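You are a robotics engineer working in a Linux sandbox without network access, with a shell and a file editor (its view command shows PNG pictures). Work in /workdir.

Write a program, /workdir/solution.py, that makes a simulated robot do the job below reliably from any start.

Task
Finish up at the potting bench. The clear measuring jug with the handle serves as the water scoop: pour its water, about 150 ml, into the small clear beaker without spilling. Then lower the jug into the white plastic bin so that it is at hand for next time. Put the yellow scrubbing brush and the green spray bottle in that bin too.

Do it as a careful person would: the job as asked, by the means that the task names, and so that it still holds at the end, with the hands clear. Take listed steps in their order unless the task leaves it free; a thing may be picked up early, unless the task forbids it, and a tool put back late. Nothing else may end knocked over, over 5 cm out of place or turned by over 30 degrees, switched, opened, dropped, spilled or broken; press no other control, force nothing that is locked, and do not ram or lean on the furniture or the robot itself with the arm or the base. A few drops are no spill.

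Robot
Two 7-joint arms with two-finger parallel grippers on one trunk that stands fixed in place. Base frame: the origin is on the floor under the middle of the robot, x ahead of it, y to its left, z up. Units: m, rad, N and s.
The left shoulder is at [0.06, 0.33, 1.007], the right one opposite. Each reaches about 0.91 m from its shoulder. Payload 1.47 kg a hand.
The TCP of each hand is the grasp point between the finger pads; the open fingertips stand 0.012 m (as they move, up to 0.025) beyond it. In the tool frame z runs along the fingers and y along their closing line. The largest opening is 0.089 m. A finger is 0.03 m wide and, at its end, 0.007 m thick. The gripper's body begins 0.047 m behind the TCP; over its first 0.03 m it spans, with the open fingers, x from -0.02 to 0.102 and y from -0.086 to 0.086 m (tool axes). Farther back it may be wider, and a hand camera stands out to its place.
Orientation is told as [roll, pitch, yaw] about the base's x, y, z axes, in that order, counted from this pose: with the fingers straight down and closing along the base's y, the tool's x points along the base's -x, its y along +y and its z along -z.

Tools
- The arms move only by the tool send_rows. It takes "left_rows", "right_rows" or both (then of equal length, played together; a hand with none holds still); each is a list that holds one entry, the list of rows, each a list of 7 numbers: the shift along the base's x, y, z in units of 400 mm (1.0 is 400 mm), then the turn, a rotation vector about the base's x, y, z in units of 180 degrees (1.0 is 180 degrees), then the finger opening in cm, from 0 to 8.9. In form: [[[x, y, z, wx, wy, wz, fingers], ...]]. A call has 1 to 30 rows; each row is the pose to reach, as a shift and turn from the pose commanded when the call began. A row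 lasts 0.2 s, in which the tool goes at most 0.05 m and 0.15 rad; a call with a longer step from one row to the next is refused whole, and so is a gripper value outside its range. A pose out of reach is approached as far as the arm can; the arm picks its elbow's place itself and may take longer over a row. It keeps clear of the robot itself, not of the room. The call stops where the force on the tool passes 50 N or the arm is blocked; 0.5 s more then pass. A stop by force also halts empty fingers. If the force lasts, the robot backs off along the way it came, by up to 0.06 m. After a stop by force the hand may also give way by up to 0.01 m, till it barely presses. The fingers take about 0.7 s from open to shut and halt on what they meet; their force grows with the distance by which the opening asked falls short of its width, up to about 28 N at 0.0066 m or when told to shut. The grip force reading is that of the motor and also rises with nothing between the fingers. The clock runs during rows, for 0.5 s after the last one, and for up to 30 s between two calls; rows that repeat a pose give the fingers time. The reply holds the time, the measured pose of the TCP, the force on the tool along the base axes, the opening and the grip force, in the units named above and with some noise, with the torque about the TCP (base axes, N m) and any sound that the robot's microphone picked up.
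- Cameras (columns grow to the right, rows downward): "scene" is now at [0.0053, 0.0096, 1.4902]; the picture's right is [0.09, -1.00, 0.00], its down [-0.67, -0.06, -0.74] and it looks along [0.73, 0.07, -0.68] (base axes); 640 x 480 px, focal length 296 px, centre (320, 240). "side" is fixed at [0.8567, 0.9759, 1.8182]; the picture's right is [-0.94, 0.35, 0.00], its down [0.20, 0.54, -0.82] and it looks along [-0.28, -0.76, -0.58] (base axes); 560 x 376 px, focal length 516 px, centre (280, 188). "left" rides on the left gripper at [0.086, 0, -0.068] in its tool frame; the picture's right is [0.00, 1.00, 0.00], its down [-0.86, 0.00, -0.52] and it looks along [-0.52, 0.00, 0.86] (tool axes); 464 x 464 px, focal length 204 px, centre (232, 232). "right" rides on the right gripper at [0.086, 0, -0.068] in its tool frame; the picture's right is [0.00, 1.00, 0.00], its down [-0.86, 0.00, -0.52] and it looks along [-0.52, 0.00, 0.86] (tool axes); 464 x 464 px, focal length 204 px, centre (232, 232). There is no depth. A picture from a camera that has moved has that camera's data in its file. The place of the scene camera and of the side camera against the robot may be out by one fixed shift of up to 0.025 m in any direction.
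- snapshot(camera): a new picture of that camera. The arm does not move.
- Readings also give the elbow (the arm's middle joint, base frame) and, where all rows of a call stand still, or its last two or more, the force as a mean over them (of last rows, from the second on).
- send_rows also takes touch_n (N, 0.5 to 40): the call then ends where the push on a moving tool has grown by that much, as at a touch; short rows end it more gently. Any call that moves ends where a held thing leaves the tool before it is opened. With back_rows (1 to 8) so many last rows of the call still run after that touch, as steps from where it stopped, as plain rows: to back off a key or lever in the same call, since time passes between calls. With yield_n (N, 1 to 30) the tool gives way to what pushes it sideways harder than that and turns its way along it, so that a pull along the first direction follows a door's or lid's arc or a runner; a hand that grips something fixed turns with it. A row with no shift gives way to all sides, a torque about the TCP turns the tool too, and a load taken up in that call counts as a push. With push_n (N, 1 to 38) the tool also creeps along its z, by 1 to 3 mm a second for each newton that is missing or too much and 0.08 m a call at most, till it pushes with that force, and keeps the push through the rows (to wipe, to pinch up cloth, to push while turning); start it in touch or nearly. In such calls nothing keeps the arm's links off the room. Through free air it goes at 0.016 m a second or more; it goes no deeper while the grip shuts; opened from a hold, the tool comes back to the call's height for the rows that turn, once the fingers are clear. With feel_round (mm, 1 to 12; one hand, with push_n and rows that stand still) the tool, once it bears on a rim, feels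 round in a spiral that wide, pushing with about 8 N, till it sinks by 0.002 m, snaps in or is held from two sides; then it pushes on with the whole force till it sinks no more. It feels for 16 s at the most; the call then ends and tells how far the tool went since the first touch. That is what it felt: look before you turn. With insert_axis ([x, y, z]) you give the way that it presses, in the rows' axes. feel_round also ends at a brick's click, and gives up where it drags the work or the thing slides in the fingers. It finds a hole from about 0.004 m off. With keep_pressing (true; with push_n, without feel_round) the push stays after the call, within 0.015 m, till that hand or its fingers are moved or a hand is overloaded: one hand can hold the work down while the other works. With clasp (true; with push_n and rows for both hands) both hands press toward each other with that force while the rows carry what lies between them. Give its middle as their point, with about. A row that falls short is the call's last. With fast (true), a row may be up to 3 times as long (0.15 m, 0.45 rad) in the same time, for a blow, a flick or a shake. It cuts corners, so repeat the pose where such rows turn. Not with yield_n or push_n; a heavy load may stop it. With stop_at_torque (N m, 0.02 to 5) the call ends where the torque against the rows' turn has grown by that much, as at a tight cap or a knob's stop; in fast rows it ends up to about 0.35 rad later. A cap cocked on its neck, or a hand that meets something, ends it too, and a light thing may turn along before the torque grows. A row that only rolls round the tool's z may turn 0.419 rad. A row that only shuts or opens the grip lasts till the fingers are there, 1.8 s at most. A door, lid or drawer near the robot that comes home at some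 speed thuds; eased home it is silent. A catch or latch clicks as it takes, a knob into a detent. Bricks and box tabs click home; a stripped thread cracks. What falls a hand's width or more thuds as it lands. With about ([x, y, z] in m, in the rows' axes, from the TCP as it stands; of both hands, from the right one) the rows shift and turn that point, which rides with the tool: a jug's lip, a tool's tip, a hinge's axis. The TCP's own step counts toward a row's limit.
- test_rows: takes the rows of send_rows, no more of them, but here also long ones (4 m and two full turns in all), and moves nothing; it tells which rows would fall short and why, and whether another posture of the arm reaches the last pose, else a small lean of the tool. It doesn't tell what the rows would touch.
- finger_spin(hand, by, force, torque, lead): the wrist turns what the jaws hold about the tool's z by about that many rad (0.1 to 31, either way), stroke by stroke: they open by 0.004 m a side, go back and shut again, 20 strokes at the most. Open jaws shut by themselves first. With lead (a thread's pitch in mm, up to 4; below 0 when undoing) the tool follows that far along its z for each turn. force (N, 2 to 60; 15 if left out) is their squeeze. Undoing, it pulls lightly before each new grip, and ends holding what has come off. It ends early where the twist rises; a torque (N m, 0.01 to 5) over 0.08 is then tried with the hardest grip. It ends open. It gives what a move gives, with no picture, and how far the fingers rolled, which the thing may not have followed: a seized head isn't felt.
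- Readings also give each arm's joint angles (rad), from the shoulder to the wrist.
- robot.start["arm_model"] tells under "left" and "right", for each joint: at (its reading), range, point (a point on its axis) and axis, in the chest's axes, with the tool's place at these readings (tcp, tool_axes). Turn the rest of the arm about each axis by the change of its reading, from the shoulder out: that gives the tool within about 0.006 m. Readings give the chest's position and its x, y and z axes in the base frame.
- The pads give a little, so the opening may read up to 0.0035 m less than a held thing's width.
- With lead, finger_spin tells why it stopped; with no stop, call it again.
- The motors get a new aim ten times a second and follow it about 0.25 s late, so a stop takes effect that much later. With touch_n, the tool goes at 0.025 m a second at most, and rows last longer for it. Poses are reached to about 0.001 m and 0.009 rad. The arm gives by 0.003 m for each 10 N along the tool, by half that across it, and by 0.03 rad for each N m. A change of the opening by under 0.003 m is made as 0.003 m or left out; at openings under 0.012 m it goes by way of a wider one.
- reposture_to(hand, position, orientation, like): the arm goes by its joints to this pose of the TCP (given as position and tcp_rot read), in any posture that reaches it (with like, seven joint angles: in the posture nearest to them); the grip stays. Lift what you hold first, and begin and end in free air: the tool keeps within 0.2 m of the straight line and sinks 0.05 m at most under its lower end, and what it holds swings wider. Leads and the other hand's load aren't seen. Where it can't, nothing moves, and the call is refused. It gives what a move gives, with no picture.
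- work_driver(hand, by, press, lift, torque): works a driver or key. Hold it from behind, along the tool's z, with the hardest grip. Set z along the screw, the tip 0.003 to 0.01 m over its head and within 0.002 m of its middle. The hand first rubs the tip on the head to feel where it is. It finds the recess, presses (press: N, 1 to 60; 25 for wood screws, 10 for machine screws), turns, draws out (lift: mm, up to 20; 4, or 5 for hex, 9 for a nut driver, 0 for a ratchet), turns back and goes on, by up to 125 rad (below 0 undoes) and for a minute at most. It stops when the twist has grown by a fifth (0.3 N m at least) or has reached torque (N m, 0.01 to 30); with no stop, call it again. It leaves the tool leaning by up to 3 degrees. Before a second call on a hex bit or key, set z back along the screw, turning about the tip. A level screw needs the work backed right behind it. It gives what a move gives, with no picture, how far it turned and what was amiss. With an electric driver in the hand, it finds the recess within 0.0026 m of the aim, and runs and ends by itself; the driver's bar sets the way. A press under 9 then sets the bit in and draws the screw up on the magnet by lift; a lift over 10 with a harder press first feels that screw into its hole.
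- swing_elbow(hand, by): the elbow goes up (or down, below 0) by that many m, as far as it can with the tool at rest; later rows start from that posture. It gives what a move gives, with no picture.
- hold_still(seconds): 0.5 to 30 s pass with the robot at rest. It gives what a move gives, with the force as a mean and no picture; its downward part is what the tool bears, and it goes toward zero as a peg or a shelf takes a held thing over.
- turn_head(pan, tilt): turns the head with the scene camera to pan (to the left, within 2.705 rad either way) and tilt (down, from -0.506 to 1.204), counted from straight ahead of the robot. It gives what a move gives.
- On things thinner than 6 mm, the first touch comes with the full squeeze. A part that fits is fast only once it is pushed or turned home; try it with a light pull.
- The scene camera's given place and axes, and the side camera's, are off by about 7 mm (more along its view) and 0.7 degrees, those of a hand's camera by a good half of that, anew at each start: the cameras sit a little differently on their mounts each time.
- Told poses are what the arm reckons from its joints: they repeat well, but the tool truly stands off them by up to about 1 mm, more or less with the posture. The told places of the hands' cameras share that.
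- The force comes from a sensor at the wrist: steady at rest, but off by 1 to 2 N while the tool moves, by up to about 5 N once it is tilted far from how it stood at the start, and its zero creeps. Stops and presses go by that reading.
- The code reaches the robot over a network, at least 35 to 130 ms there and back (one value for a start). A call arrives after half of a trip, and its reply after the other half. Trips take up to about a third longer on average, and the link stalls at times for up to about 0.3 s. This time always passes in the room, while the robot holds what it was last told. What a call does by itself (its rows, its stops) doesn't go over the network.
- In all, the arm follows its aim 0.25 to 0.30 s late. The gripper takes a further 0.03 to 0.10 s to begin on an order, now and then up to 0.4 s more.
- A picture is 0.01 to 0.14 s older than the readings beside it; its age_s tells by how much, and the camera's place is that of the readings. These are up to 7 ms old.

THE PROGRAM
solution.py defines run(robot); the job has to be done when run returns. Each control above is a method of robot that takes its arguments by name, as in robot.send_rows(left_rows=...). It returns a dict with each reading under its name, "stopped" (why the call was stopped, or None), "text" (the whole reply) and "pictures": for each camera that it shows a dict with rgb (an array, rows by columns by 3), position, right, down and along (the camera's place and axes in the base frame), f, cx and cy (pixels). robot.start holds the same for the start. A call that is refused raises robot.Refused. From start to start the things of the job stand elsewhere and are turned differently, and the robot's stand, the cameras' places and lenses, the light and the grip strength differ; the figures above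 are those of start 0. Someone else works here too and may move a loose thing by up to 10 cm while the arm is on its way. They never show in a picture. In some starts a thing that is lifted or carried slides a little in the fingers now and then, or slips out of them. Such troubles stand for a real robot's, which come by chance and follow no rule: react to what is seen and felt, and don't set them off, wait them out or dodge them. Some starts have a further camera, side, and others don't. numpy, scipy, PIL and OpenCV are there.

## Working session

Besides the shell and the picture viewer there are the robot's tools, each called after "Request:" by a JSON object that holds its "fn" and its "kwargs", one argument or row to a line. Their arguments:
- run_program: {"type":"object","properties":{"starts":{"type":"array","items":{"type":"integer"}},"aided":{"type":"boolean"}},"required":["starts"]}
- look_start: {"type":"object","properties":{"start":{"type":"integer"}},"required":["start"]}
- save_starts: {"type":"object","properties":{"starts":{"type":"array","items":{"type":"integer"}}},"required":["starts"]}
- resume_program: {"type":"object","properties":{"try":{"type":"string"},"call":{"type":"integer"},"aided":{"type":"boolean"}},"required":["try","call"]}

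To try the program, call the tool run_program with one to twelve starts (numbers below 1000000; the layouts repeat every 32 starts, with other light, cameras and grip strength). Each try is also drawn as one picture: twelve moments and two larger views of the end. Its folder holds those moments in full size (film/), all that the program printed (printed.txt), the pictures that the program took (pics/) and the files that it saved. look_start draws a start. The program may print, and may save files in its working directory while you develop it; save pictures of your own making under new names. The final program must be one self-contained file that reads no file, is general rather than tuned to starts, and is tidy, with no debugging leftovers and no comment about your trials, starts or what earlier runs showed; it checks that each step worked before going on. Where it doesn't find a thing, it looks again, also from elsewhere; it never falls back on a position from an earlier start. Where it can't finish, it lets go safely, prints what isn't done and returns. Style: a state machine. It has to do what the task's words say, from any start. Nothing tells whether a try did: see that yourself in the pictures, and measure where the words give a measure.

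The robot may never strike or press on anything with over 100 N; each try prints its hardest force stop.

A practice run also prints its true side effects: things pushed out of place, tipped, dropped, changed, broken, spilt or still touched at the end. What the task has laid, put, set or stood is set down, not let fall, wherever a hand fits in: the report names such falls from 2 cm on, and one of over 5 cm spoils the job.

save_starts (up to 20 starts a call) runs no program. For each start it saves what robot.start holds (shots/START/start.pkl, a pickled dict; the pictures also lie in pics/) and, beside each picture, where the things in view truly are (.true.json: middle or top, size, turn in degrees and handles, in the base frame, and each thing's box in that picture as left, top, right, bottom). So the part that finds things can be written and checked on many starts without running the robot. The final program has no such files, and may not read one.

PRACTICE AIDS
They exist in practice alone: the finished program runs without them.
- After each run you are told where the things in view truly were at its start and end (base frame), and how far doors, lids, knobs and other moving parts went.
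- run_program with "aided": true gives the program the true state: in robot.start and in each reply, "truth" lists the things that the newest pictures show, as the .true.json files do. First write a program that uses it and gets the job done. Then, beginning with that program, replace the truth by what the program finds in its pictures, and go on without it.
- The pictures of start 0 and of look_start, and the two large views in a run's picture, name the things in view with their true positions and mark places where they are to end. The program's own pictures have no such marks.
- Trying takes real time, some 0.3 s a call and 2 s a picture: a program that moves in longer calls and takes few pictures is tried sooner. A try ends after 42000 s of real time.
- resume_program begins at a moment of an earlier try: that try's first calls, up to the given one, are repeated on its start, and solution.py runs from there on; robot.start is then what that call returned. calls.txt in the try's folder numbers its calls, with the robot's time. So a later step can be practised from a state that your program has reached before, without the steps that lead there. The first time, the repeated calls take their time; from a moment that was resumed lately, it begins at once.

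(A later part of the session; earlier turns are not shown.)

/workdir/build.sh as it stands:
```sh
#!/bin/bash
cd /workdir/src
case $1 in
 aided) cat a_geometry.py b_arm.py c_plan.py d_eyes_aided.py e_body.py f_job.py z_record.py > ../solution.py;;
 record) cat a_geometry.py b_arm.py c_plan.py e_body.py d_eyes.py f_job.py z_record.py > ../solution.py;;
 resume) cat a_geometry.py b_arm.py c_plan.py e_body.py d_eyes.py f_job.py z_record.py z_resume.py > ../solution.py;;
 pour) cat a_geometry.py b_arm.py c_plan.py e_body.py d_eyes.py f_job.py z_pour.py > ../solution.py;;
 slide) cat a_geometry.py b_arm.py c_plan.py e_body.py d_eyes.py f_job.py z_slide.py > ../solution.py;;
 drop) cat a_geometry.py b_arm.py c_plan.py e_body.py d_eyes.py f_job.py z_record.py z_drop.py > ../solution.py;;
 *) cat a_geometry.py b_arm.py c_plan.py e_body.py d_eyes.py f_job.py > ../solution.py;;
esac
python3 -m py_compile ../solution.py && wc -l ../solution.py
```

```bash
cd /workdir && cat src/d_eyes.py
```

```text
# ---------------------------------------------------------------- pictures

# Shades as log(red / green) and log(blue / green), less those of the bench's wood. Gloss makes them paler.
SHADES = {"wood": [(0.03, -0.07), (-0.06, 0.1)], "wall": [(-0.45, 0.07)], "white": [(-0.34, 0.35)],
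          "yellow": [(-0.19, -0.48), (-0.23, -0.25), (-0.26, -0.05)], "green": [(-0.97, -0.25), (-0.62, -0.2)],
          "orange": [(0.1, -0.55), (0.14, -1.0), (0.14, -1.5)]}
PALE = {"white": ("white",), "printed": ("white", "yellow", "green", "orange")}
USUAL_WOOD = np.float32([0.43, -0.47, 4.65])


def sample(image, pixels):
    """The image's values at pixel positions (..., 2); zero outside it."""
    flat = pixels.reshape(-1, 2).astype(np.float32)
    values = cv2.remap(image, np.resize(flat, (len(flat) // 1000 + 1, 1000, 2)), None, cv2.INTER_LINEAR)
    return values.reshape((-1,) + image.shape[2:])[:len(flat)].reshape(pixels.shape[:-1] + image.shape[2:])


def blurred(image, blur):
    return cv2.GaussianBlur(image, (0, 0), blur)


def slope(image, blur):
    return (0.5 + 0.5 * blur) * np.dstack(np.gradient(blurred(image, blur))[::-1])


def fill(image, pixels, value):
    corners = np.round(8 * np.clip(pixels, -3000, 3000)).astype(np.int32)
    cv2.fillConvexPoly(image, cv2.convexHull(corners), value, cv2.LINE_8, 3)


def across(pixels, within):
    """Unit steps in the picture across a curve (..., points, 2), away from a pixel within it."""
    along = np.gradient(pixels, axis=-2)
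    normal = along[..., ::-1] * (1, -1) / (length(along)[..., None] + 1e-9)
    return normal * np.sign(np.sum(normal * (pixels - within), -1, keepdims=True))


def bench_grid(xs, ys, z=BENCH):
    return np.stack(np.broadcast_arrays(xs[:, None], ys, z), -1)


def hand_parts(opening):
    """Convex parts that cover the fingers, their links and the gripper's body in a picture."""
    y, tip = opening / 2, finger_tip(opening)
    finger = [(y - 0.0005, tip), (y + 0.009, tip), (y - 0.0005, tip - 0.04), (y + 0.013, tip - 0.04)]
    link = [(y - 0.0005, tip - 0.033), (y + 0.015, tip - 0.033), (y / 2 + 0.002, -0.055), (0.06, -0.055)]
    parts = [np.array([(x, side * y, z) for x in (-0.0165, 0.0165) for y, z in outline])
             for side in (-1, 1) for outline in (finger, link)]
    return parts + [combinations((-0.03, 0.022), (-0.07, 0.07), (-0.06, -0.045)).T]


@dataclass
class Camera:
    """What has been learnt about a camera."""
    offset: np.ndarray = field(default_factory=lambda: np.zeros(3))     # from its told place, in its own axes
    wood: np.ndarray = None                                             # how it sees the bench


class View:
    """One picture. For a hand's camera, hand is the tool's pose and the opening of the fingers."""

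    def __init__(self, picture, camera, hand=None):
        self.camera, self.hand = camera, hand
        self.axes = np.stack([picture[key] for key in ("right", "down", "along")], 1)
        self.told_position = picture["position"]
        self.focal, self.centre = picture["f"], np.array([picture["cx"], picture["cy"]]) - 0.5
        self.size = picture["rgb"].shape[1::-1]
        red, green, blue = np.moveaxis(np.log(blurred(picture["rgb"].astype(np.float32), 0.6) + 4), -1, 0)
        colours = np.dstack([red - green, blue - green, green])
        self.wood = self.wood_in(colours) if camera.wood is None else camera.wood
        self.colours = colours - self.wood
        red, blue, green = np.moveaxis(self.colours, -1, 0)
        self.apart = {name: np.min([np.hypot(red - a, blue - b) for a, b in shades], 0)
                      for name, shades in SHADES.items()}
        speckle = np.uint8(np.minimum(1000 * length(slope(blue + green, 0.7)), 255))
        self.calm = 1 / (1 + (cv2.medianBlur(speckle, 19)[..., None] / np.float32(20)) ** 2)

    @property
    def position(self):
        return self.told_position + self.axes @ self.camera.offset

    def wood_in(self, colours):
        seen = sample(colours, self.project(bench_grid(np.arange(0.4, 0.9, 0.01), np.arange(-0.6, 0.6, 0.01))))
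        seen = seen[(np.abs(seen - USUAL_WOOD) < (0.3, 0.35, 0.7)).all(-1)]
        return np.median(seen, 0) if len(seen) > 200 else USUAL_WOOD

    def project(self, points):
        local = (points - self.position) @ self.axes
        return self.centre + self.focal * local[..., :2] / np.maximum(local[..., 2:], 0.01)

    def mask(self, bodies):
        """1 where the convex bodies (sets of points) show."""
        image = np.zeros(self.size[::-1], np.float32)
        for points in bodies:
            points = points[(points - self.position) @ self.axes[:, 2] > 0.01]
            if len(points) > 2:
                fill(image, self.project(points), 1)
        return image


def remembered(method):
    """Keeps what the method returns in the memory of its object."""
    def recall(self, key):
        if key not in self.memory:
            self.memory[key] = method(self, key)
        return self.memory[key]
    return recall


class Sight:
    """A view made ready for one search: blind where known things are in the way."""

    def __init__(self, view, world=None, name=None):
        self.view, self.project = view, view.project
        self.memory = {}
        things = {other: pose for other, pose in (world.things if world else {}).items() if other != name}
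        covers = [carry_points(things[other], part) for other in things.keys() - {"bin"}
                  for _, part in SHAPES[other].parts]
        if view.hand:
            covers += [carry_points(view.hand[0], part) for part in hand_parts(view.hand[1])]
        self.open = 1 - view.mask(covers)
        self.plain = 1.0       # zero before a pale background
        if world:
            ys = np.arange(world.right_end, 1.0, 0.04)
            top = bench_grid(np.arange(world.front, world.wall, 0.04), ys).reshape(-1, 3)
            wall = combinations([world.wall], ys - 0.3, np.linspace(BENCH - 0.1, BENCH + 0.2, 8)).T
            self.plain = view.mask([top, wall])
            if "bin" in things:
                self.plain *= 1 - view.mask([carry_points(things["bin"], SHAPES["bin"].points)])

    @remembered
    def evidence(self, colour):
        """Per pixel: 1 for that colour, -1 for the background, and less for what may stand in front."""
        apart, names = self.view.apart, PALE.get(colour, (colour,))
        near, others = (np.min([apart[name] for name in apart if (name in names) == own], 0) for own in (True, False))
        own = np.clip(2 * (others - near) / (others + near), -1, 1)
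        background = np.minimum(apart["wood"], apart["wall"]) <= others
        evidence = np.where(background | (own > 0), own, 0.3 * own) * self.open
        return np.minimum(evidence, self.plain) if colour in PALE else evidence

    @remembered
    def slopes(self, blur):
        """Per pixel, two vectors of length up to 1: toward more veil of clear plastic, and toward the darker.

        A clear wall makes what is behind it greyer; it lightens what is dark and dims what is light.
        """
        def level(vectors, noise):
            return vectors / np.sqrt(blurred(np.sum(vectors ** 2, -1), blur) + noise ** 2)[..., None]

        (red, blue, green), calm = np.moveaxis(self.view.colours, -1, 0), self.view.calm
        way = np.tanh((0.6 - blurred(blue + green, 3)) / 0.2)[..., None]
        slopes = np.dstack([level(slope(blue - red, blur) + 0.7 * way * calm * slope(blue + green, blur), 0.03),
                            level(-calm * slope(green, blur), 0.02)])
        return slopes * cv2.erode(self.open, np.ones((5, 5)))[..., None]


# ---------------------------------------------------------------- how well poses fit a picture

COARSE, MIDDLING, FINE = 0.003, 0.0012, 0.0006      # how far an edge may be off and still count, in m


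class Coloured:
    """The look of an opaque thing: the colours within its outline."""
    round, tries, enough, least_seen = False, 36, 0.4, 40

    def __init__(self, parts):
        self.colours = list(dict.fromkeys(colour for colour, _ in parts))
        self.parts = [corners for _, corners in parts]
        self.labels = [1 + self.colours.index(colour) for colour, _ in parts]
        self.middles = np.array([corners.mean(0) for corners in self.parts])
        self.weights = [{"white": 0.5, "printed": 0.3}.get(colour, 1.0) for colour in self.colours]
        self.spots = [hull_points([0.8 * part + 0.2 * part.mean(0) for own, part in parts if own == colour],
                                  24 // len(self.colours)) for colour in self.colours]

    def rough(self, sight, poses):
        return sum(weight * sample(sight.evidence(colour), sight.project(carry_points(poses, spots))).sum(1)
                   for colour, weight, spots in zip(self.colours, self.weights, self.spots))

    def fit(self, sight, poses, _):
        """For each pose: the evidence for it, and how much there could be."""
        sums = np.zeros((len(poses), 2))
        pixels = [sight.project(carry_points(poses, part)) for part in self.parts]
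        far_to_near = np.argsort(-length(carry_points(poses, self.middles) - sight.view.position))
        low = np.clip(np.hstack(pixels).min(1), 0, sight.view.size).astype(int)
        high = np.clip(np.hstack(pixels).max(1) + 2, 0, sight.view.size).astype(int)
        for k in np.flatnonzero((high > low).all(1)):
            labels = np.zeros((high[k] - low[k])[::-1], np.uint8)
            for part in far_to_near[k]:
                fill(labels, pixels[part][k] - low[k], self.labels[part])
            for label, (colour, weight) in enumerate(zip(self.colours, self.weights), 1):
                seen = sight.evidence(colour)[low[k, 1]:high[k, 1], low[k, 0]:high[k, 0]][labels == label]
                sums[k] += weight * seen.sum(), weight * np.abs(seen).sum()
        return sums


@dataclass
class Curve:
    """A line that shows on a clear thing."""
    points: np.ndarray
    within: float              # the height of a point on the thing's axis that lies on its inner side
    outer: float               # the weight of the edge on its outer side,
    inner: float = 0.0         # and of that on its inner side, if it is a ridge
    half_width: float = 0.0    # of the ridge
    breadth: float = 0.0       # of a flat strap, along y
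    dark: bool = False         # a dark line, and not a veil
    upright: bool = False      # only there while the thing is upright


class Clear:
    """The look of a clear, round vessel: its edges."""
    round, tries, enough, least_seen = True, 150, 0.27, 30

    def __init__(self, foot, rim, height, side_weight, curves):
        self.foot, self.flare, self.height = foot, (rim - foot) / height, height
        self.curves, self.side_weight = curves, side_weight

    def sides(self, sight, poses):
        """The two lines along which the wall turns away from the camera."""
        x, y, z = carry_points(invert(poses), sight.view.position[None])[:, 0].T
        heights = self.height * np.linspace(0.2, 0.9, 6)
        radii = self.foot + self.flare * heights
        grazing = np.arccos(np.clip((self.foot + self.flare * z) / np.hypot(x, y), -1, 1))[:, None]
        for angle in np.arctan2(y, x)[:, None] + [-grazing, grazing]:
            points = np.stack(np.broadcast_arrays(radii * np.cos(angle), radii * np.sin(angle), heights), -1)
            yield Curve(points, self.height / 2, self.side_weight * (grazing > 0))

    def rough(self, sight, poses):
        return self.fit(sight, poses, COARSE)[:, 0]

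    def fit(self, sight, poses, leeway):
        """For each pose: the evidence for it, and how much there could be."""
        view = sight.view
        distance = length(carry_points(poses, np.array([[0, 0, self.height]])).mean((0, 1)) - view.position)
        blur = 0.7 * 1.7 ** round(np.log(np.clip(leeway * view.focal / distance / 0.7, 1, 14)) / np.log(1.7))
        sums = np.zeros((len(poses), 2))
        for curve in [*self.curves, *self.sides(sight, poses)]:
            if curve.upright and tilt_of(poses).mean() > rad(15):
                continue
            points = carry_points(poses, curve.points)
            pixels = view.project(points)
            normal = across(pixels, view.project(carry_points(poses, np.array([[0, 0, curve.within]]))))
            reach = np.hypot(0.9 + 0.6 * blur, curve.half_width * view.focal / length(points - view.position))
            if curve.breadth:
                edge = view.project(carry_points(poses, curve.points + (0, curve.breadth / 2, 0)))
                reach = np.maximum(reach, np.abs(np.sum((edge - pixels) * normal, -1)))
            edges = [(reach, -curve.outer), (-reach, curve.inner)] if curve.inner else [(0 * reach, -curve.outer)]
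            for step, weight in edges:
                seen = sample(sight.slopes(blur), pixels + step[..., None] * normal)
                sums[:, 0] += (weight * np.sum((seen[..., 2:] if curve.dark else seen[..., :2]) * normal, -1)).sum(1)
            sums[:, 1] += (abs(curve.outer + curve.inner) * sample(sight.open, pixels)).sum(1)
        return sums


LOOKS = {name: Coloured(shape.parts) for name, shape in SHAPES.items() if shape.parts}
LOOKS["jug"] = Clear(JUG_FOOT, JUG_RIM, JUG_HEIGHT, 0.5, [
    Curve(line(jug_rim(), 0.008) - (0, 0, 0.001), JUG_HEIGHT, 1.0, 0.6, 0.0014),
    Curve(line(JUG_HANDLE, 0.01), 0.07, 1.0, 1.0, 0.004, breadth=0.02),
    Curve(ring(0.0, JUG_FOOT, count=20), 0.0, 0.5),
    Curve(ring(0.026, 0.0502, count=20), 0.026, 0.8, upright=True)])      # the water
LOOKS["beaker"] = Clear(0.034, 0.034, BEAKER_HEIGHT, 1.0, [
    Curve(ring(BEAKER_HEIGHT - 0.001, 0.034, count=30), BEAKER_HEIGHT, 1.0, 1.0, 0.0008, dark=True),
    Curve(ring(0.0, 0.034, count=16), 0.0, 0.7)])
# Before the white of the bin the jug is too faint to be searched for, but it can be measured where it was put.
JUG_IN_BIN = Clear(JUG_FOOT, JUG_RIM, JUG_HEIGHT, 0.5, [
    Curve(line(jug_rim(), 0.008) - (0, 0, 0.001), JUG_HEIGHT, 1.0),
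    Curve(ring(0.004, 0.047, count=30), 0.004, -1.0)])


# ---------------------------------------------------------------- finding things

# How a held thing may move: downward, across the pads and along their closing line in m, and about the tool's axes
# in rad. A slide counts if it fits the picture better by so many per cent. What is caught by the fingers also tilts.
STILL = np.array([0.0022, 0.0003, 0.0001, 0.0034, 0.016, 0.0034])
SLIDES = {"jug": (np.array([0.01, 0.0015, 0.0003, 0.015, 0.07, 0.015]), 5),
          "brush": (np.array([0.025, 0.003, 0.0003, 0.015, 0.03, 0.015]), 4),
          "bottle": (np.array([0.01, 0.0015, 0.0003, 0.015, 0.015, 0.015]), 6),
          "caught": (np.array([0.02, 0.005, 0.0015, 0.06, 0.5, 0.25]), 10)}


def search(score, spread, rounds, count):
    """The offsets from zero, of about this spread, with the highest score (cross-entropy search)."""
    dice = np.random.default_rng(0)
    best = middle = np.zeros(len(spread))
    scatter = np.diag(np.square(spread))
    for _ in range(rounds):
        tries = np.vstack([best, middle, dice.multivariate_normal(middle, scatter, count)])
        elite = tries[np.argsort(-score(tries), kind="stable")[:count // 6]]
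        best, scatter = elite[0], 0.3 * scatter + 0.7 * (elite - middle).T @ (elite - middle) / len(elite)
        middle = elite.mean(0)
    return best


def mount_offset(views):
    """How far a hand's camera is off its told place, from the outline of the open, black fingertips."""
    def contrast(offsets):
        total = -2 * np.sum((offsets / 0.02) ** 2, 1)
        for view, side in itertools.product(views, (-1, 1)):
            (tool, opening), bright = view.hand, np.exp(view.colours[..., 2])
            y, tip = opening / 2 + 0.0005, 0.0105
            outline = line([(0.015, y + 0.007, -0.004), (0.015, y + 0.007, tip), (0.015, y, tip), (-0.015, y, tip),
                            (-0.015, y, -0.012)], 0.0015)
            points = carry_points(tool, np.vstack([outline, (0.005, y + 0.003, 0.0)]) * (1, side, 1))
            pixels = view.project(points - (offsets @ view.axes.T)[:, None])
            edge, normal = pixels[:, :-1], across(pixels[:, :-1], pixels[:, -1:])
            for reach in (1.0, 3.5):
                step = sample(bright, edge + reach * normal) - sample(bright, edge - reach * normal)
                total += np.tanh(step).sum(1) * (sample(bright, pixels[:, -1]) < 0.5)
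        return total
    return search(contrast, (0.003, 0.003, 0.004), 16, 200)


def motions(offsets):
    return shift(*offsets[:, :3].T) @ turn(offsets[:, 3:])


def grid(xs, ys, yaws=(0.0,)):
    x, y, yaw = combinations(xs, ys, yaws)
    return place(x, y, BENCH, yaw)


class Finder:
    """Fits one thing to a set of views."""

    def __init__(self, name, views, world, look=None):
        self.name, self.shape, self.look, self.world = name, SHAPES[name], look or LOOKS[name], world
        self.sights = [Sight(view, world, name) for view in views]

    def score(self, poses, leeway=FINE):
        return sum(self.look.fit(sight, poses, leeway)[:, 0] for sight in self.sights)

    def sums(self, pose, count=2):
        """The evidence for the pose, and how much there could be, in so many views that show it best."""
        sums = np.array([self.look.fit(sight, pose[None], FINE)[0] for sight in self.sights])
        return sums[np.argsort(-sums[:, 0])[:count]].sum(0)

    def quality(self, pose):
        """The share of the possible evidence. One view will do if the thing is hidden in the others."""
        one, two = (evidence / max(possible, self.look.least_seen)
                    for evidence, possible in (self.sums(pose, 1), self.sums(pose)))
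        return max(0.85 * one, two)

    def shows(self, pose, expected=False):
        """Whether there is enough evidence. Less will do where the thing was expected."""
        return self.quality(pose) > self.look.enough * (0.7 if expected else 1.0)

    def nudged(self, pose, offsets):
        """The pose shifted, and turned about the thing's middle, by each of the offsets (count, 6)."""
        middle = shift(*self.shape.middle[0])
        return advance(pose @ middle, offsets[:, :3], offsets[:, 3:]) @ invert(middle)

    def settle(self, pose, distance, leeway, rounds):
        """The best pose about this far from the given one. A standing thing stays on its foot."""
        fallen, span = has_fallen(pose), np.ptp(self.shape.points[:, 0])
        spread = distance * np.array([1, 1, 0.3 * fallen, 6 * fallen, 6 * fallen, 2.5 / span])
        worth = 0.0005 * self.sums(pose)[1]

        def score(offsets):
            return self.score(self.nudged(pose, offsets), leeway) - worth * length(offsets / (spread + 1e-9))

        return self.nudged(pose, search(score, spread, rounds * (1 + fallen), self.look.tries)[None])[0]

    def near(self, pose):
        return self.settle(self.settle(pose, 0.005, MIDDLING, 5), 0.002, FINE, 6)

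    def likeliest(self, poses, count):
        scores = np.concatenate([sum(self.look.rough(sight, part) for sight in self.sights)
                                 for part in np.array_split(poses, len(poses) // 2000 + 1)])
        return poses[np.argsort(-scores)[:count]]

    def among(self, low, high, attitude=np.eye(4)):
        """The best pose with this attitude, turned any way, between two corners of a patch of the bench."""
        low = np.maximum(low, (self.world.front, self.world.right_end))
        high = np.maximum(np.minimum(high, (self.world.wall, 1.0)), low + 0.01)
        if self.look.round and tilt_of(attitude) == 0:
            spots = self.likeliest(grid(*map(np.arange, low, high, (0.006, 0.006))), 80)
            spots = spots[:, None] @ shift(*combinations(*[np.linspace(-0.003, 0.003, 5)] * 2))
            closest = self.score(spots.reshape(-1, 4, 4)).reshape(len(spots), -1).argmax(1)
            poses = (spots[range(len(spots)), closest, None] @ turn_z(rad(np.arange(0, 360, 10)))).reshape(-1, 4, 4)
        else:
            poses = grid(*map(np.arange, low, high, (0.018, 0.018)), rad(np.arange(0, 360, 20))) @ attitude
        poses = self.likeliest(poses, 200)
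        poses = poses[np.argsort(-self.score(poses, MIDDLING))]
        tries = []
        while len(poses) and len(tries) < 4:
            tries.append(self.settle(poses[0], 0.005, MIDDLING, 4))
            move, spin = difference(poses[0], poses)
            poses = poses[(length(move) > (0.012 if self.look.round else 0.03)) | (length(spin) > 0.5)]
        return self.near(tries[np.argmax(self.score(np.array(tries)))])

    def around(self, pose, reach=0.13):
        """The thing where it was, unless it clearly fits better somewhere close by. None if it doesn't show."""
        here = self.near(pose)
        middle = carry_points(pose, self.shape.middle)[0, :2]
        attitudes = self.shape.lying() if has_fallen(pose) else [np.eye(4)]
        there = self.better(here, [self.among(middle - reach, middle + reach, attitude) for attitude in attitudes])
        return there if self.shows(there, not has_moved(pose, there, 0.004, np.inf)) else None

    def anywhere(self, may_lie, unless=None):
        """The best pose on the whole bench, unless the given one is about as good. None if it doesn't show."""
        attitudes, leftmost = ([np.eye(4), *self.shape.lying()], 0.9) if may_lie else ([np.eye(4)], 0.7)
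        poses = [] if unless is None else [unless]
        poses += [self.among((-1, -1), (2, leftmost), attitude) for attitude in attitudes]
        pose = self.better(poses[0], poses[1:])
        return pose if self.shows(pose) else None

    def better(self, pose, rivals):
        """The best of the rivals if it is clearly better than the pose, else the pose."""
        scores = [self.score(each[None])[0] for each in (pose, *rivals)]
        scores[0] += 0.08 * abs(scores[0])
        return (pose, *rivals)[np.argmax(scores)]

    def as_seen(self, tool, hold):
        """The hold as the hand's camera sees it. At this short range it differs a little from the true one."""
        play = np.repeat([0.0015, 0.02], 3)
        worth = 0.01 * self.sums(tool @ invert(hold))[1]

        def score(offsets, leeway):
            strain = np.sum((offsets / play) ** 2, 1)
            return self.score(tool @ motions(offsets) @ invert(hold), leeway) - worth * strain

        rough = search(lambda offsets: score(offsets, MIDDLING), play, 6, self.look.tries)
        fine = rough + search(lambda more: score(rough + more, FINE), play / 2, 8, self.look.tries)
        return hold @ invert(motions(fine[None])[0])

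    def slide(self, tool, seen, catches):
        """How the thing has moved in the tool's frame since it was seen: not at all, unless that shows clearly."""
        loose, clear_gain = SLIDES["caught" if catches else self.name]
        worth = 0.01 * self.sums(tool @ invert(seen))[1]
        down = -tool[2, :3] * (1, 0, 1) / (length(tool[2, [0, 2]]) + 1e-9)
        ways = np.array([down, np.cross(down, (0, 1, 0)), (0, 1, 0)])

        def slides(offsets):
            return motions(np.c_[offsets[:, :3] @ ways, offsets[:, 3:]])

        def score(offsets, play=loose, leeway=FINE):
            strain = np.sum((offsets / play) ** 2, 1) + (np.minimum(offsets[:, 0], 0) / 0.002) ** 2
            return self.score(tool @ slides(offsets) @ invert(seen), leeway) - worth * strain

        def close_in(offsets, spread, play=loose, leeway=FINE):
            return offsets + search(lambda more: score(offsets + more, play, leeway), spread * play, 8, self.look.tries)

        same = close_in(np.zeros(6), 0.45, STILL)
        firsts = same, close_in(same, 1.0, leeway=COARSE)
        others = np.array([close_in(close_in(first, 0.3, leeway=MIDDLING), 0.15) for first in firsts])
        gains = score(others) - score(same[None])
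        best = slides(others)[np.argmax(gains)]
        return best if gains.max() > clear_gain * worth and self.shows(tool @ best @ invert(seen)) else np.eye(4)


def find_bench(views):
    """The bench's front edge and right end, from where wood shows at its height."""
    xs, ys = np.arange(0.15, 1.15, 0.004), np.arange(-1.0, 0.6, 0.01)
    wood = sum(sample(Sight(view).evidence("wood"), view.project(bench_grid(xs, ys))) for view in views)
    deep = round(BENCH_DEPTH / 0.004)
    first = np.argmax(np.convolve(wood[:, ys > -0.5].sum(1), np.ones(deep), "valid"))
    end = np.argmin(np.cumsum(wood[first:first + deep].sum(0)))
    return xs[first], min(ys[end], -0.5)


def find_clutter(views, world):
    """Low boxes over the patches of the bench where no wood shows and no known thing is."""
    xs, ys = np.arange(world.front + 0.02, world.wall - 0.02, 0.01), np.arange(world.right_end + 0.03, 0.9, 0.01)
    seen = []
    for view in views:
        known = view.mask([carry_points(pose, SHAPES[name].points) for name, pose in world.things.items()])
        evidence = Sight(view).evidence("wood") * (1 - cv2.dilate(known, np.ones((7, 7))))
        seen.append(sample(evidence, view.project(bench_grid(xs, ys))))
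    covered = (np.min(seen, 0) < -0.1) & (np.max(seen, 0) < 0.5)
    patches, _ = ndimage.label(ndimage.binary_opening(ndimage.binary_closing(covered), np.ones((5, 5))))
    return [box_solid((xs[x][0] - 0.025, ys[y][0] - 0.025, BENCH), (xs[x][-1] + 0.025, ys[y][-1] + 0.025, BENCH + 0.04))
            for x, y in ndimage.find_objects(patches)]


def scene_offset(view, world):
    """How far the head's camera is off its told place, from the things that the hands' cameras have found."""
    finders = [Finder(name, [view], world) for name in world.things]
    possible = [max(finder.sums(world.things[finder.name])[1], finder.look.least_seen) for finder in finders]

    def score(offsets):
        back = shift(*-(offsets @ view.axes.T).T)
        return sum(finder.score(back @ world.things[finder.name], MIDDLING) / most
                   for finder, most in zip(finders, possible))
    return view.camera.offset + search(score, (0.012, 0.012, 0.012), 12, 48)


class Eyes:
    """The hands' cameras and the head's."""

    def __init__(self, body):
        self.body = body
        self.cameras = {name: Camera() for name in (*HANDS, "scene")}
        self.first_views = [self.view_of(hand, body.readings["pictures"][hand]) for hand in HANDS]
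        self.overview = None      # the hands' first views of the whole bench

    def view_of(self, name, picture):
        hand = (self.body.tool(name), self.body.width(name)) if name in HANDS else None
        return View(picture, self.cameras[name], hand)

    def look(self, *names):
        """New pictures of these cameras, or of all."""
        return [self.view_of(name, self.body.picture(name)) for name in names or self.cameras]

    def get_bearings(self, views):
        """Learns from a picture of each camera how it sees and sits, and returns a first map of the bench."""
        *self.overview, scene_view = views
        for view in views:
            view.camera.wood = view.wood
        for view, first_view in zip(self.overview, self.first_views):
            view.camera.offset = mount_offset([view, first_view])
        world = World(*find_bench(self.overview), {}, [])
        for name in SHAPES:
            pose = Finder(name, self.overview, world).anywhere(may_lie=False)
            if pose is not None:
                world = world.moved(name, pose)
        if world.things:
            scene_view.camera.offset = scene_offset(scene_view, world)
        return world

    def with_clutter(self, world):
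        return replace(world, clutter=find_clutter(self.overview, world))
```

```bash
cd /workdir && cat src/b_arm.py && cat fake.py && ls && ls -d tries/* 2>/dev/null | tail -5
```

```text
# ---------------------------------------------------------------- the arm

def finger_tip(opening):
    """How far the fingers reach beyond the TCP."""
    return 0.026 - 1.7 * opening ** 2


def hand_balls(opening):
    """Balls (x, y, z, radius in the tool frame) that cover the fingers and the gripper's body."""
    y = opening / 2
    balls = [(x, side * (y + 0.005), z, 0.006) for side in (-1, 1) for x in (-0.01, 0.01)
             for z in finger_tip(opening) - np.array([0.004, 0.021, 0.038])]
    for side in (-1, 1):
        balls += [(0, side * (y + 0.014), -0.04, 0.016), (0, side * (y + 0.026), -0.064, 0.017),
                  (0, side * 0.035, -0.09, 0.033)]
    return np.array(balls)


HALF_OPEN, WIDE_OPEN = 0.056, 0.089
HAND_BALLS = hand_balls(HALF_OPEN)
WRIST_BALLS = np.array([(0.086, 0, -0.07, 0.025), (0.06, 0, -0.105, 0.018), (-0.043, 0, -0.11, 0.022),
                        (0, 0, -0.125, 0.052), (0, 0, -0.165, 0.05), (0, 0, -0.205, 0.05), (0, 0, -0.25, 0.06)])
FOREARM = np.array([0.0, 0.075, 0.15, 0.225, 0.3])     # balls on the forearm, counted from the wrist
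LINK_RADII = np.r_[WRIST_BALLS[:, 3], 0.065, 0.062, 0.058, 0.055, 0.06, 0.085]
ELBOW_REACH = 0.14                                     # of its housing, which stands out to the side


class Arm:
    """The kinematics of one arm. Joint angles come in batches (count, 7)."""

    def __init__(self, start, hand):
        model, chest = start["arm_model"][hand], np.array(start["chest position"])
        self.hand = hand
        self.outward = 1.0 if hand == "left" else -1.0
        self.zero = np.array(model["at"])
        self.points = np.array(model["point"]) + chest
        self.axes = np.array(model["axis"]) / length(np.array(model["axis"]))[:, None]
        self.tool = shift(*(np.array(model["tcp"]) + chest))
        self.tool[:3, :3] = Rotation.from_matrix(np.array(model["tool_axes"]).T).as_matrix()
        self.cross = [np.cross(np.eye(3), axis) for axis in self.axes]
        self.shoulder = self.points[0]
        self.forearm_sign = np.sign((self.points[3] - self.points[4]) @ self.axes[4])
        # The limits keep the elbow from locking straight and the hand from folding onto the arm.
        self.low, self.high = np.array(model["range"]).T
        self.low[[3, 5]] = 0.55, -1.3
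        self.high[[3, 5]] = 2.95, 2.75

    def forward(self, joints):
        """The tool's pose, and each joint's point and axis."""
        spin, move = np.tile(np.eye(3), (len(joints), 1, 1)), np.zeros((len(joints), 3))
        points, axes = np.empty((2, len(joints), 7, 3))
        angles = (joints - self.zero)[:, :, None, None]
        for i, cross in enumerate(self.cross):
            points[:, i], axes[:, i] = spin @ self.points[i] + move, spin @ self.axes[i]
            spin = spin @ (np.eye(3) + np.sin(angles[:, i]) * cross + (1 - np.cos(angles[:, i])) * (cross @ cross))
            move = points[:, i] - spin @ self.points[i]
        tool = shift(*move.T)
        tool[:, :3, :3] = spin
        return tool @ self.tool, points, axes

    def correction(self, joints, target, damping=1e-5):
        """The least change of the joints that takes the tool to the target, as the robot's control picks it."""
        tool, points, axes = self.forward(joints)
        move, spin = difference(tool, target)
        error = np.c_[move, 0.3 * spin]
        rates = np.concatenate([np.cross(axes, tool[:, None, :3, 3] - points), 0.3 * axes], 2)
        normal = np.swapaxes(rates, 1, 2) @ rates + damping * np.eye(6)
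        return (rates @ np.linalg.solve(normal, error[..., None]))[..., 0], length(error)

    def postures(self, targets, elbows=(-0.7, 0.0, 0.7), wrists=(-1.3, 0.0, 1.3)):
        """Postures that reach the targets: the index of the target, and the joints."""
        index, elbow, wrist = combinations(range(len(targets)), elbows, wrists)
        index = index.astype(int)
        targets = targets[index]
        reach = targets[:, :3, 3] - 0.25 * targets[:, :3, 2] - self.shoulder
        joints = np.tile([0.0, -0.1, 0.0, 1.6, 0.0, 1.1, 0.0], (len(index), 1))
        joints[:, 0] = self.axes[0, 2] * (np.arctan2(reach[:, 1], reach[:, 0]) + elbow)
        joints[:, 2] = -self.axes[0, 2] * elbow
        joints[:, 4] = wrist
        for _ in range(30):
            change, error = self.correction(joints, targets, 1e-3)
            joints += change * np.minimum(1, 0.5 / (np.abs(change).max(1, keepdims=True) + 1e-9))
            joints[:, 6] = wrap(joints[:, 6])
            joints[:, :6] = np.clip(joints[:, :6], self.low[:6] + 0.1, self.high[:6] - 0.1)
        good = (error < 0.001) & (self.joint_room(joints) > 0.09)
        _, first = np.unique(np.c_[index, np.round(joints / 0.5)][good], axis=0, return_index=True)
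        return index[good][first], joints[good][first]

    def joint_room(self, joints):
        return np.minimum(joints - self.low, self.high - joints).min(-1)

    def balls(self, joints):
        """The tool's pose, and the middles of the balls of the links."""
        tool, points, axes = self.forward(joints)
        forearm = points[:, 4, None] + self.forearm_sign * FOREARM[:, None] * axes[:, 4, None]
        links = np.concatenate([carry_points(tool, WRIST_BALLS[:, :3]), forearm, points[:, 3, None]], 1)
        return tool, links

    def solids(self, joints):
        """This arm as an obstacle to the other one."""
        (tool,), (links,) = self.balls(joints[None])
        hand, upper_arm = (tool @ shift(z=-0.02))[:3, 3], (links[-1] + self.shoulder) / 2
        balls = [*zip(links, LINK_RADII), (hand, 0.08), (upper_arm, 0.09)]
        return [post_solid(middle, radius, radius) for middle, radius in balls] + [self.column()]

    def column(self):
        return post_solid(self.shoulder - (0, 0, 0.1), 0.075, 0.18)

    def trunk(self):
        return [post_solid((0, 0, 1.1), 0.05, 0.5), box_solid((-0.2, -0.5, 0.0), (0.2, 0.5, 0.75))]

    def pose_at(self, x, y, z, heading, lean):
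        """A pose of the tool with the camera on top. Positive y and heading lie to the arm's own side."""
        return place(x, self.outward * y, z, self.outward * heading) @ turn_y(-lean) @ turn_x(np.pi)

    def posture_at(self, *where):
        return self.postures(self.pose_at(*where)[None], (0.0,), (0.0,))[1][0]


"""Offline stand-in: kinematics + perfect eyes + injected troubles. usage: fake.py TROUBLE_LEVEL seeds..."""
import sys, pickle, json, glob, time, traceback
exec(open('/workdir/solution.py').read().split('_run = run')[0])
NAMES={'measuring jug':('jug',-0.015),'lab beaker':('beaker',0.002),'linen basket':('bin',0),'bench brush':('brush',0),'plant mister':('bottle',0.0075)}
def load(s):
    st=pickle.load(open(f'/workdir/shots/{s}/start.pkl','rb')); th={}
    for f in glob.glob(f'/workdir/shots/{s}/pics/*.true.json'):
        for t in json.load(open(f))['things']:
            if t['name'] in NAMES:
                n,dx=NAMES[t['name']]; th[n]=place(t['centre'][0],t['centre'][1],BENCH,rad(t['yaw']))@shift(dx,0,0)
    return st,th
FRONT=pickle.load(open('/workdir/v/front.pkl','rb'))
class Fake:
    class Refused(Exception): pass
    def __init__(s,seed,level):
        s.start,s.th=load(seed%32); s.front=FRONT[seed%32]; s.rng=np.random.default_rng(seed); s.level=level
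        s.arms={h:Arm(s.start,h) for h in HANDS}; s.q={h:np.array(s.start[h+'_joint angles']) for h in HANDS}
        s.w={h:0.0888 for h in HANDS}; s.held=None; s.water=1.5; s.ev=[]; s.n=0; s.rows=0; s.pics=0; s.min_gap=(1,'')
        s.budget={'slide':3,'slip':1,'move':1}
    def tool(s,h): return s.arms[h].forward(s.q[h][None])[0][0]
    def world(s): return World(s.front,-0.65,dict(s.th),[])
    def floor(s,n): return BENCH+BIN_FLOOR*s.world().within_walls(n,s.th[n],0.01)
    def reply(s,stopped=None):
        r={'stopped':stopped,'time_s':0}; s.n+=1
        for h in HANDS:
            T=s.tool(h); f=0
            if s.held and s.held[1]==h:
                n=s.held[0]; f=-{'jug':1.7+s.water,'brush':1.5,'bottle':5}[n]+5000*max(0,s.floor(n)-SHAPES[n].lowest(s.th[n]))
            r.update({h+'_position':T[:3,3],h+'_tcp_rot':Rotation.from_matrix((T@invert(FINGERS_DOWN))[:3,:3]).as_euler('xyz'),h+'_joint angles':s.q[h].copy(),h+'_width':s.w[h],h+'_mean force':[0,0,f]})
        return r
    def turn_head(s,**k): return s.reply()
    def hold_still(s,**k): return s.reply()
    def snapshot(s,camera): s.pics+=1; return {'pictures':{camera:None},'stopped':None}
    def reposture_to(s,hand,position,orientation,like):
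        if s.rng.random()<0.03*s.level: raise s.Refused('no way')
        s.q[hand]=np.array(like); return s.reply()
    def chance(s,kind,p):
        if s.budget[kind]>0 and s.rng.random()<p*s.level: s.budget[kind]-=1; return True
    def free(s,n,P):
        w=s.world(); pts=carry_points(P,SHAPES[n].points)
        return clearance(pts[None],0.0,w.obstacles(without=n))[0]>0.004 and pts[:,0].min()>s.front
    def drop(s,n):
        P=s.th[n]; c=carry_points(P,SHAPES[n].middle)[0]; lie=s.rng.random()<0.6 and not (n=='jug' and s.water>0)
        for k in range(500):
            Q=place(*(c[:2]+s.rng.normal(0,0.01+0.0005*k,2)),BENCH,s.rng.uniform(-3.14,3.14) if lie else yaw_of(P))
            if lie: Q=Q@SHAPES[n].lying()[s.rng.integers(2)]
            if s.free(n,Q) and (s.world().within_walls(n,Q) or not s.world().within_walls(n,Q,0.06)): break
        s.th[n]=Q; s.ev.append(f'SLIP {n}{" lying" if lie else ""}{" in bin" if s.world().in_bin(n) else ""}')
    def send_rows(s,left_rows=None,right_rows=None,touch_n=None):
        h='left' if left_rows else 'right'; rows=np.array((left_rows or right_rows)[0]); T0=s.tool(h); arm=s.arms[h]
        assert 1<=len(rows)<=30; steps=np.diff(np.vstack([np.zeros(6),rows[:,:6]]),axis=0)
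        if length(steps[:,:3]).max()*0.4>0.05 or length(steps[:,3:]).max()*np.pi>0.19: s.ev.append('LONG ROW'); raise s.Refused('long row')
        for row in rows:
            s.rows+=1; T=advance(T0,row[:3]*0.4,row[3:6]*np.pi)
            for _ in range(3): s.q[h]=np.clip(s.q[h]+np.clip(arm.correction(s.q[h][None],T[None])[0][0],-0.4,0.4),*np.array(s.start['arm_model'][h]['range']).T)
            T=s.tool(h); f=row[6]/100
            if s.held and s.held[1]==h:
                n,_,hold=s.held
                if f>s.w[h]:
                    s.held=None; s.w[h]=f; gap=SHAPES[n].lowest(s.th[n])-s.floor(n)
                    if gap>0.003: s.ev.append(f'FALL {n} {gap:.3f}')
                    P=s.th[n]
                    if not has_fallen(P): s.th[n]=place(P[0,3],P[1,3],s.floor(n),yaw_of(P))
                    continue
                s.th[n]=T@invert(hold); low=SHAPES[n].lowest(s.th[n])-s.floor(n)
                if n=='jug' and tilt_of(s.th[n])>rad(80) and s.water and not has_fallen(s.picked):
                    s.water=0; off=length((carry_points(s.th[n],JUG_LIP[None])[0]-s.th['beaker'][:3,3])[:2])
                    if off>0.03: s.ev.append(f'SPILL {off:.3f}')
                if low>0.02 and s.chance('slide',0.004):
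                    d=min(low,s.rng.choice([0.005,0.008,0.02])); s.held=(n,h,shift(*s.picked[2,:3]*d)@hold@turn_y(s.rng.normal(0,0.06 if n=='jug' else 0.02))); s.th[n]=T@invert(s.held[2]); s.ev.append(f'slide {n} {d:.3f}')
                if low>0.02 and tilt_of(s.th[n])<rad(25) and s.chance('slip',0.005):
                    s.held=None; s.w[h]=0; s.drop(n); return s.reply('the held thing left the tool')
                if touch_n and low<0: return s.reply('touch')
            else:
                s.w[h]=f
                if f==0:
                    for n,gs in (('jug',jug_grips()+pouring_grips()),('brush',brush_grips()),("bottle",bottle_grips()+raising_grips())):
                        for g in gs:
                            if not s.held and not has_moved(s.th[n]@g.tool,T,0.008,0.1): s.held=(n,h,invert(s.th[n])@T); s.w[h]=g.width; s.picked=s.th[n]; s.ev+=[('head' if g.width<0.03 else 'collar')+h[0]+str(np.round(s.th[n][:2,3],2))]*(n=='bottle')
            if s.chance('move',0.002):
                n=s.rng.choice(list(s.th)); w=s.world()
                if not (s.held and s.held[0]==n) and (n=='bin' or not w.in_bin(n)) and length(s.th[n][:3,3]-T[:3,3])>0.16 and not (n=='beaker' and tilt_of(s.th['jug'])>rad(50)):
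                    inside=[m for m in s.th if m!='bin' and w.in_bin(m)] if n=='bin' else []
                    for _ in range(30):
                        a=s.rng.uniform(0,6.3); D=shift(0.08*np.cos(a),0.08*np.sin(a))
                        pts=carry_points(D@s.th[n],SHAPES[n].points); o=w
                        for m in inside: o=o.without(m)
                        if clearance(pts[None],0.0,o.obstacles(without=n))[0]>0.02 and pts[:,0].min()>s.front and not(s.held and s.held[0] in inside):
                            for m in [n]+inside: s.th[m]=D@s.th[m]
                            s.ev.append(f'move {n}'); break
        return s.reply()
class Eyes:
    def __init__(s,body): s.body=body
    def look(s,*names): return [s.body.picture(n) for n in names or range(3)]
    def with_clutter(s,world): return world
    def get_bearings(s,views): return replace(R.world(),clutter=[box_solid((R.front+0.15,0.5,0.9),(R.front+0.45,0.75,0.94))])
class Finder:
    def __init__(s,name,views,world,look=None): s.name=name
    def near(s,pose): return R.th[s.name]
    def around(s,pose): return R.th[s.name] if length((pose-R.th[s.name])[:2,3])<0.14 and has_fallen(pose)==has_fallen(R.th[s.name]) else None
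    def anywhere(s,may_lie,unless=None): return R.th[s.name]
    def as_seen(s,tool,hold): return hold
    def slide(s,tool,seen,catches): return invert(R.held[2])@seen if R.held and has_moved(seen,R.held[2],0.003,0.03) else np.eye(4)
import io, contextlib
for seed in map(int,sys.argv[2:]):
    R=Fake(seed,float(sys.argv[1])); t0=time.time(); out=io.StringIO(); job=Job(R); costs=[]
    def spar(name,ways,world,count=12,f=job.sparing):
        t=time.time(); r=f(name,ways,world,count)
        if count==12 and job.errand: costs.append(f'{r[1].cost[0]:.1f}/{r[0]:.0f}({time.time()-t:.0f}s)')
        return r
    job.sparing=spar
    with contextlib.redirect_stdout(out):
        try: job.run()
        except Exception: print('CRASH',traceback.format_exc())
    w=R.world(); ok=all(w.in_bin(n) for n in STOW_ORDER) and R.water==0
    lines=[l.replace('Trouble in ','')[:70] if 'Trouble' in l else l for l in out.getvalue().splitlines() if not l.startswith('Done')]
    print(seed,'OK' if ok else 'FAIL',list(job.errands_begun.values()),['lying '+n for n in STOW_ORDER if has_fallen(R.th[n])],R.ev,*costs,f'calls {R.n} rows {R.rows} pics {R.pics} {time.time()-t0:.0f}s',*lines[:14],sep=' ',flush=True)
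__pycache__
a1.py
a2.py
after.py
an.py
an1.py
an2.py
base.py
bs.py
bs1.py
build.sh
c1.py
c2.py
c3.py
c4.py
c5.py
cl.py
col.py
contact.py
dv.py
e1.py
e2.py
e3.py
e4.py
e5.py
e6.py
ed1.py
ed2.py
ed3.py
ed4.py
ed5.py
endw.py
ev_hold.py
ev_search.py
exp.json
fake.py
g1.py
g2.py
gc.py
h1.py
h2.py
h3.py
hold_cases.pkl
hv.py
k1.py
k2.py
k3.py
k4.py
k5.py
ld.py
lev.py
mk_bottle.py
mk_hold.py
mont.py
offline.py
old
op1.py
op2.py
op3.py
op4.py
p74.py
p74b.py
p74c.py
p74d.py
p_pour.py
patch1.py
pics
pl.py
plain.py
probe2.py
probe_head.py
probe_steps.py
q1.py
q2.py
q3.py
q4.py
q5.py
qj.py
rect.py
resume.txt
runs
rv.py
seq.py
shots
solution.py
src
start0
story.py
story2.py
su1.py
su2.py
sub.py
summ.py
t1.py
t2.py
t3.py
tj.py
trace.py
v
v3.py
w1.py
w2.py
w3.py
w4.py
w5.py
w6.py
w7.py
w8.py
watch.py
wet.py
wt.py
wt2.py
wt3.py
```

```bash
cd /workdir && ./build.sh && ls runs | tail -30; for d in runs/035* runs/036*; do echo == $d; cat $d/printed.txt | cut -c1-200 | head -70; done
```

```text
2055 ../solution.py
031_start3248
032_start3316
032_start3317
032_start3318
032_start3319
032_start3320
032_start3321
032_start3322
032_start3323
032_start3324
032_start3325
032_start3326
032_start3327
033_start3296
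033_start3297
033_start3298
033_start3299
033_start3300
033_start3301
033_start3302
033_start3303
033_start3304
033_start3305
033_start3306
033_start3307
034_start3297
035_start1
035_start10
036_start1
036_start10
== runs/035_start1
trial 0 around 25 left inject False
Traceback (most recent call last):
  File "solution.py", line 2112, in run
    if name == "check_place": truth("left")
                              ~~~~~^^^^^^^^
  File "solution.py", line 2069, in truth
    print(f"   {label} t={r['time_s']:.0f} w={1000*body.width(hand):.0f}", t and (t["centre"], "yaw", t["yaw"], "tilt", t.get("tilt"), "foot", t["foot_top_z"][0]), "F", r[hand + "_contact_force"])
                          ~^^^^^^^^^^
KeyError: 'time_s'
== runs/035_start10
trial 0 around 45 left inject True
Traceback (most recent call last):
  File "solution.py", line 2108, in run
    truth("slid"); job.check_hold()
    ~~~~~^^^^^^^^
  File "solution.py", line 2069, in truth
    print(f"   {label} t={r['time_s']:.0f} w={1000*body.width(hand):.0f}", t and (t["centre"], "yaw", t["yaw"], "tilt", t.get("tilt"), "foot", t["foot_top_z"][0]), "F", r[hand + "_contact_force"])
                          ~^^^^^^^^^^
KeyError: 'time_s'
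== runs/036_start1
trial 0 around 25 left inject False
   left t=68 w=56 ([0.748, 0.157, 1.012], 'yaw', -120.0, 'tilt', 0, 'foot', [0.9, 1.125]) F [-1.6, 1.6, -0.6]
trial 0 around 45 left inject True
   slid t=92 w=35 ([0.719, 0.036, 1.04], 'yaw', -110.0, 'tilt', 21, 'foot', [0.915, 1.165]) F [-1.7, 1.0, -6.1]
   est [ 5. -1. 17.] [ 8. 22. -5.] [0.725 0.039 1.037] -112 24
   left t=111 w=56 ([0.675, 0.007, 1.013], 'yaw', -106.0, 'tilt', 1, 'foot', [0.9, 1.126]) F [-1.3, 1.1, -0.8]
trial 1 around 25 right inject True
   slid t=147 w=33 ([0.646, 0.013, 1.044], 'yaw', -104.0, 'tilt', 6, 'foot', [0.927, 1.161]) F [0.1, 0.0, -5.3]
   est [-0. -0. 14.] [ 1.  5. -2.] [0.649 0.018 1.042] -104 5
   left t=162 w=56 ([0.635, -0.005, 1.013], 'yaw', -101.0, 'tilt', 1, 'foot', [0.9, 1.125]) F [0.2, 0.3, 0.0]
trial 2 around 45 left inject True
   slid t=195 w=32 ([0.551, -0.114, 1.049], 'yaw', -103.0, 'tilt', 2, 'foot', [0.935, 1.163]) F [-1.8, 1.8, -1.0]
   est [0. 0. 0.] [0. 0. 0.] [ 0.554 -0.112  1.058] -100 0
   Trouble in bring: the bin has been moved
   left t=225 w=56 ([0.748, 0.116, 1.012], 'yaw', -121.0, 'tilt', 0, 'foot', [0.9, 1.125]) F [-1.5, 1.7, -0.9]
trial 3 around 65 left inject True
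   slid t=250 w=35 ([0.752, 0.172, 1.041], 'yaw', -116.0, 'tilt', 17, 'foot', [0.917, 1.165]) F [-1.9, 0.9, -6.0]
   est [ 3.  0. 17.] [ 9. 16. -3.] [0.757 0.173 1.039] -114 18
   Trouble in set_down: the left hand was stopped: stopped in row 7 (left hand): the force on the tool changed by 
trial 4 around 45 left inject True
   Trouble in approach: the spray bottle has been moved
trial 4 around 25 right inject False
   Trouble in approach: the left arm did not get to its posture
trial 4 around 25 right inject False
   Trouble in approach: the left arm did not get to its posture
trial 4 around 25 right inject False
   Trouble in approach: the spray bottle does not show where it was
trial 4 around 25 right inject False
   Trouble in approach: the spray bottle does not show where it was
trial 4 around 25 right inject False
   Trouble in approach: the spray bottle does not show where it was
trial 4 around 25 right inject False
   Trouble in approach: the spray bottle does not show where it was
trial 4 around 25 right inject False
   Trouble in approach: the spray bottle does not show where it was
trial 4 around 25 right inject False
   Trouble in approach: the spray bottle does not show where it was
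trial 4 around 25 right inject False
   Trouble in approach: the spray bottle does not show where it was
trial 4 around 25 right inject False
   Trouble in approach: the spray bottle does not show where it was
== runs/036_start10
trial 0 around 45 left inject True
   slid t=50 w=35 ([0.767, 0.222, 1.04], 'yaw', 142.0, 'tilt', 16, 'foot', [0.918, 1.163]) F [0.0, 0.2, 0.1]
   est [ 3.  1. 18.] [-2. 16. -3.] [0.769 0.216 1.038] 142 16
   left t=69 w=56 ([0.739, 0.237, 1.012], 'yaw', 142.0, 'tilt', 0, 'foot', [0.9, 1.125]) F [0.0, 0.2, 0.2]
trial 1 around 25 left inject True
   slid t=94 w=35 ([0.758, 0.368, 1.04], 'yaw', 152.0, 'tilt', 13, 'foot', [0.918, 1.163]) F [0.1, 0.3, 0.1]
   est [ 4.  0. 16.] [-7. 14. -7.] [0.762 0.363 1.038] 150 16
   left t=118 w=56 ([0.591, 0.237, 1.012], 'yaw', 122.0, 'tilt', 0, 'foot', [0.9, 1.125]) F [0.1, 0.3, 0.2]
trial 2 around 45 left inject True
   slid t=142 w=35 ([0.668, 0.316, 1.039], 'yaw', 126.0, 'tilt', 20, 'foot', [0.916, 1.162]) F [0.3, 0.3, -5.2]
   est [ 3.  1. 15.] [-0. 19. -1.] [0.669 0.307 1.04 ] 125 19
   left t=160 w=56 ([0.629, 0.36, 1.052], 'yaw', 126.0, 'tilt', 18, 'foot', [0.929, 1.175]) F [0.3, 0.0, -5.4]
trial 3 around 65 left inject True
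   Trouble in approach: the spray bottle has been moved
trial 3 around 85 left inject False
   Trouble in approach: the spray bottle does not show where it was
trial 3 around 85 left inject False
   Trouble in approach: the spray bottle does not show where it was
trial 3 around 85 left inject False
   Trouble in approach: the spray bottle does not show where it was
trial 3 around 85 left inject False
   Trouble in approach: the spray bottle does not show where it was
trial 3 around 85 left inject False
   Trouble in approach: the spray bottle does not show where it was
trial 3 around 85 left inject False
   Trouble in approach: the spray bottle does not show where it was
trial 3 around 85 left inject False
   Trouble in approach: the spray bottle does not show where it was
trial 3 around 85 left inject False
   Trouble in approach: the spray bottle does not show where it was
trial 3 around 85 left inject False
   Trouble in approach: the spray bottle does not show where it was
trial 3 around 85 left inject False
   Trouble in approach: the spray bottle does not show where it was
trial 3 around 85 left inject False
   Trouble in approach: the spray bottle does not show where it was
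trial 3 around 85 left inject False
   Trouble in approach: the spray bottle does not show where it was
```

```bash
cd /workdir && d=$(ls -d runs/033*3297); grep -n "" $d/calls.txt | awk -F: '{print}' | sed -n 165,215p | cut -c1-260; cat plain.py
```

```text
165:165 283.4 s snapshot
166:166 288.6 s send_rows
167:167 290.1 s hold_still
168:168 295.0 s send_rows
169:169 295.8 s send_rows
170:170 297.3 s hold_still
171:171 298.8 s send_rows
172:172 299.8 s hold_still
173:173 301.6 s send_rows
174:174 304.0 s send_rows
175:175 304.1 s snapshot
176:176 306.9 s send_rows
177:177 311.3 s reposture_to
178:178 313.5 s send_rows
179:179 315.5 s send_rows
180:180 315.6 s snapshot
181:181 315.6 s snapshot
182:182 315.7 s snapshot
183:183 320.9 s reposture_to
184:184 322.7 s reposture_to
185:185 325.5 s send_rows
186:186 328.9 s send_rows
187:187 329.0 s snapshot
188:188 329.0 s snapshot
189:189 329.1 s snapshot
"""Views of a plain run, from its saved pictures."""
from rv import *
LOCAL=np.array([[0,1,0],[-0.857,0,-0.515],[-0.515,0,0.857]])
def pic(d,n):
    j=json.load(open(f'/workdir/runs/{d}/pics/{n}.json'))
    p={k:np.array(j[k]) for k in ('position','right','down','along')}
    p.update(f=j['f'],cx=j['cx'],cy=j['cy'],rgb=np.array(Image.open(f'/workdir/runs/{d}/pics/{n}.png').convert('RGB'))); return p
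def tool_in(p):
    T=np.eye(4); T[:3,:3]=Rotation.from_matrix(np.stack([p['right'],p['down'],p['along']],1)@LOCAL).as_matrix()
    T[:3,3]=p['position']-T[:3,:3]@(0.086,0,-0.068); return T
def camera(d,hand):
    C=Camera(); names=[f.split('/')[-1][:-4] for f in sorted(glob.glob(f'/workdir/runs/{d}/pics/*_{hand}.png'))[:2]]
    vs=[View(pic(d,n),C,(tool_in(pic(d,n)),0.0888)) for n in names]; C.wood=vs[1].wood; C.offset=mount_offset(vs); return C
def view(d,n,C,w): p=pic(d,n); return View(p,C,(tool_in(p),w))
def free_fit(f,P):
    for spread,lee in ((1,COARSE),(0.5,MIDDLING),(0.2,FINE),(0.1,FINE)):
        s=spread*np.array([.012,.012,.012,.2,.2,.3]); head=shift(z=0.18)
        mk=lambda o: advance(P@head,o[:,:3],o[:,3:])@invert(head)
        P=mk(search(lambda o:f.score(mk(o),lee),s,14,120)[None])[0]
    return P
```

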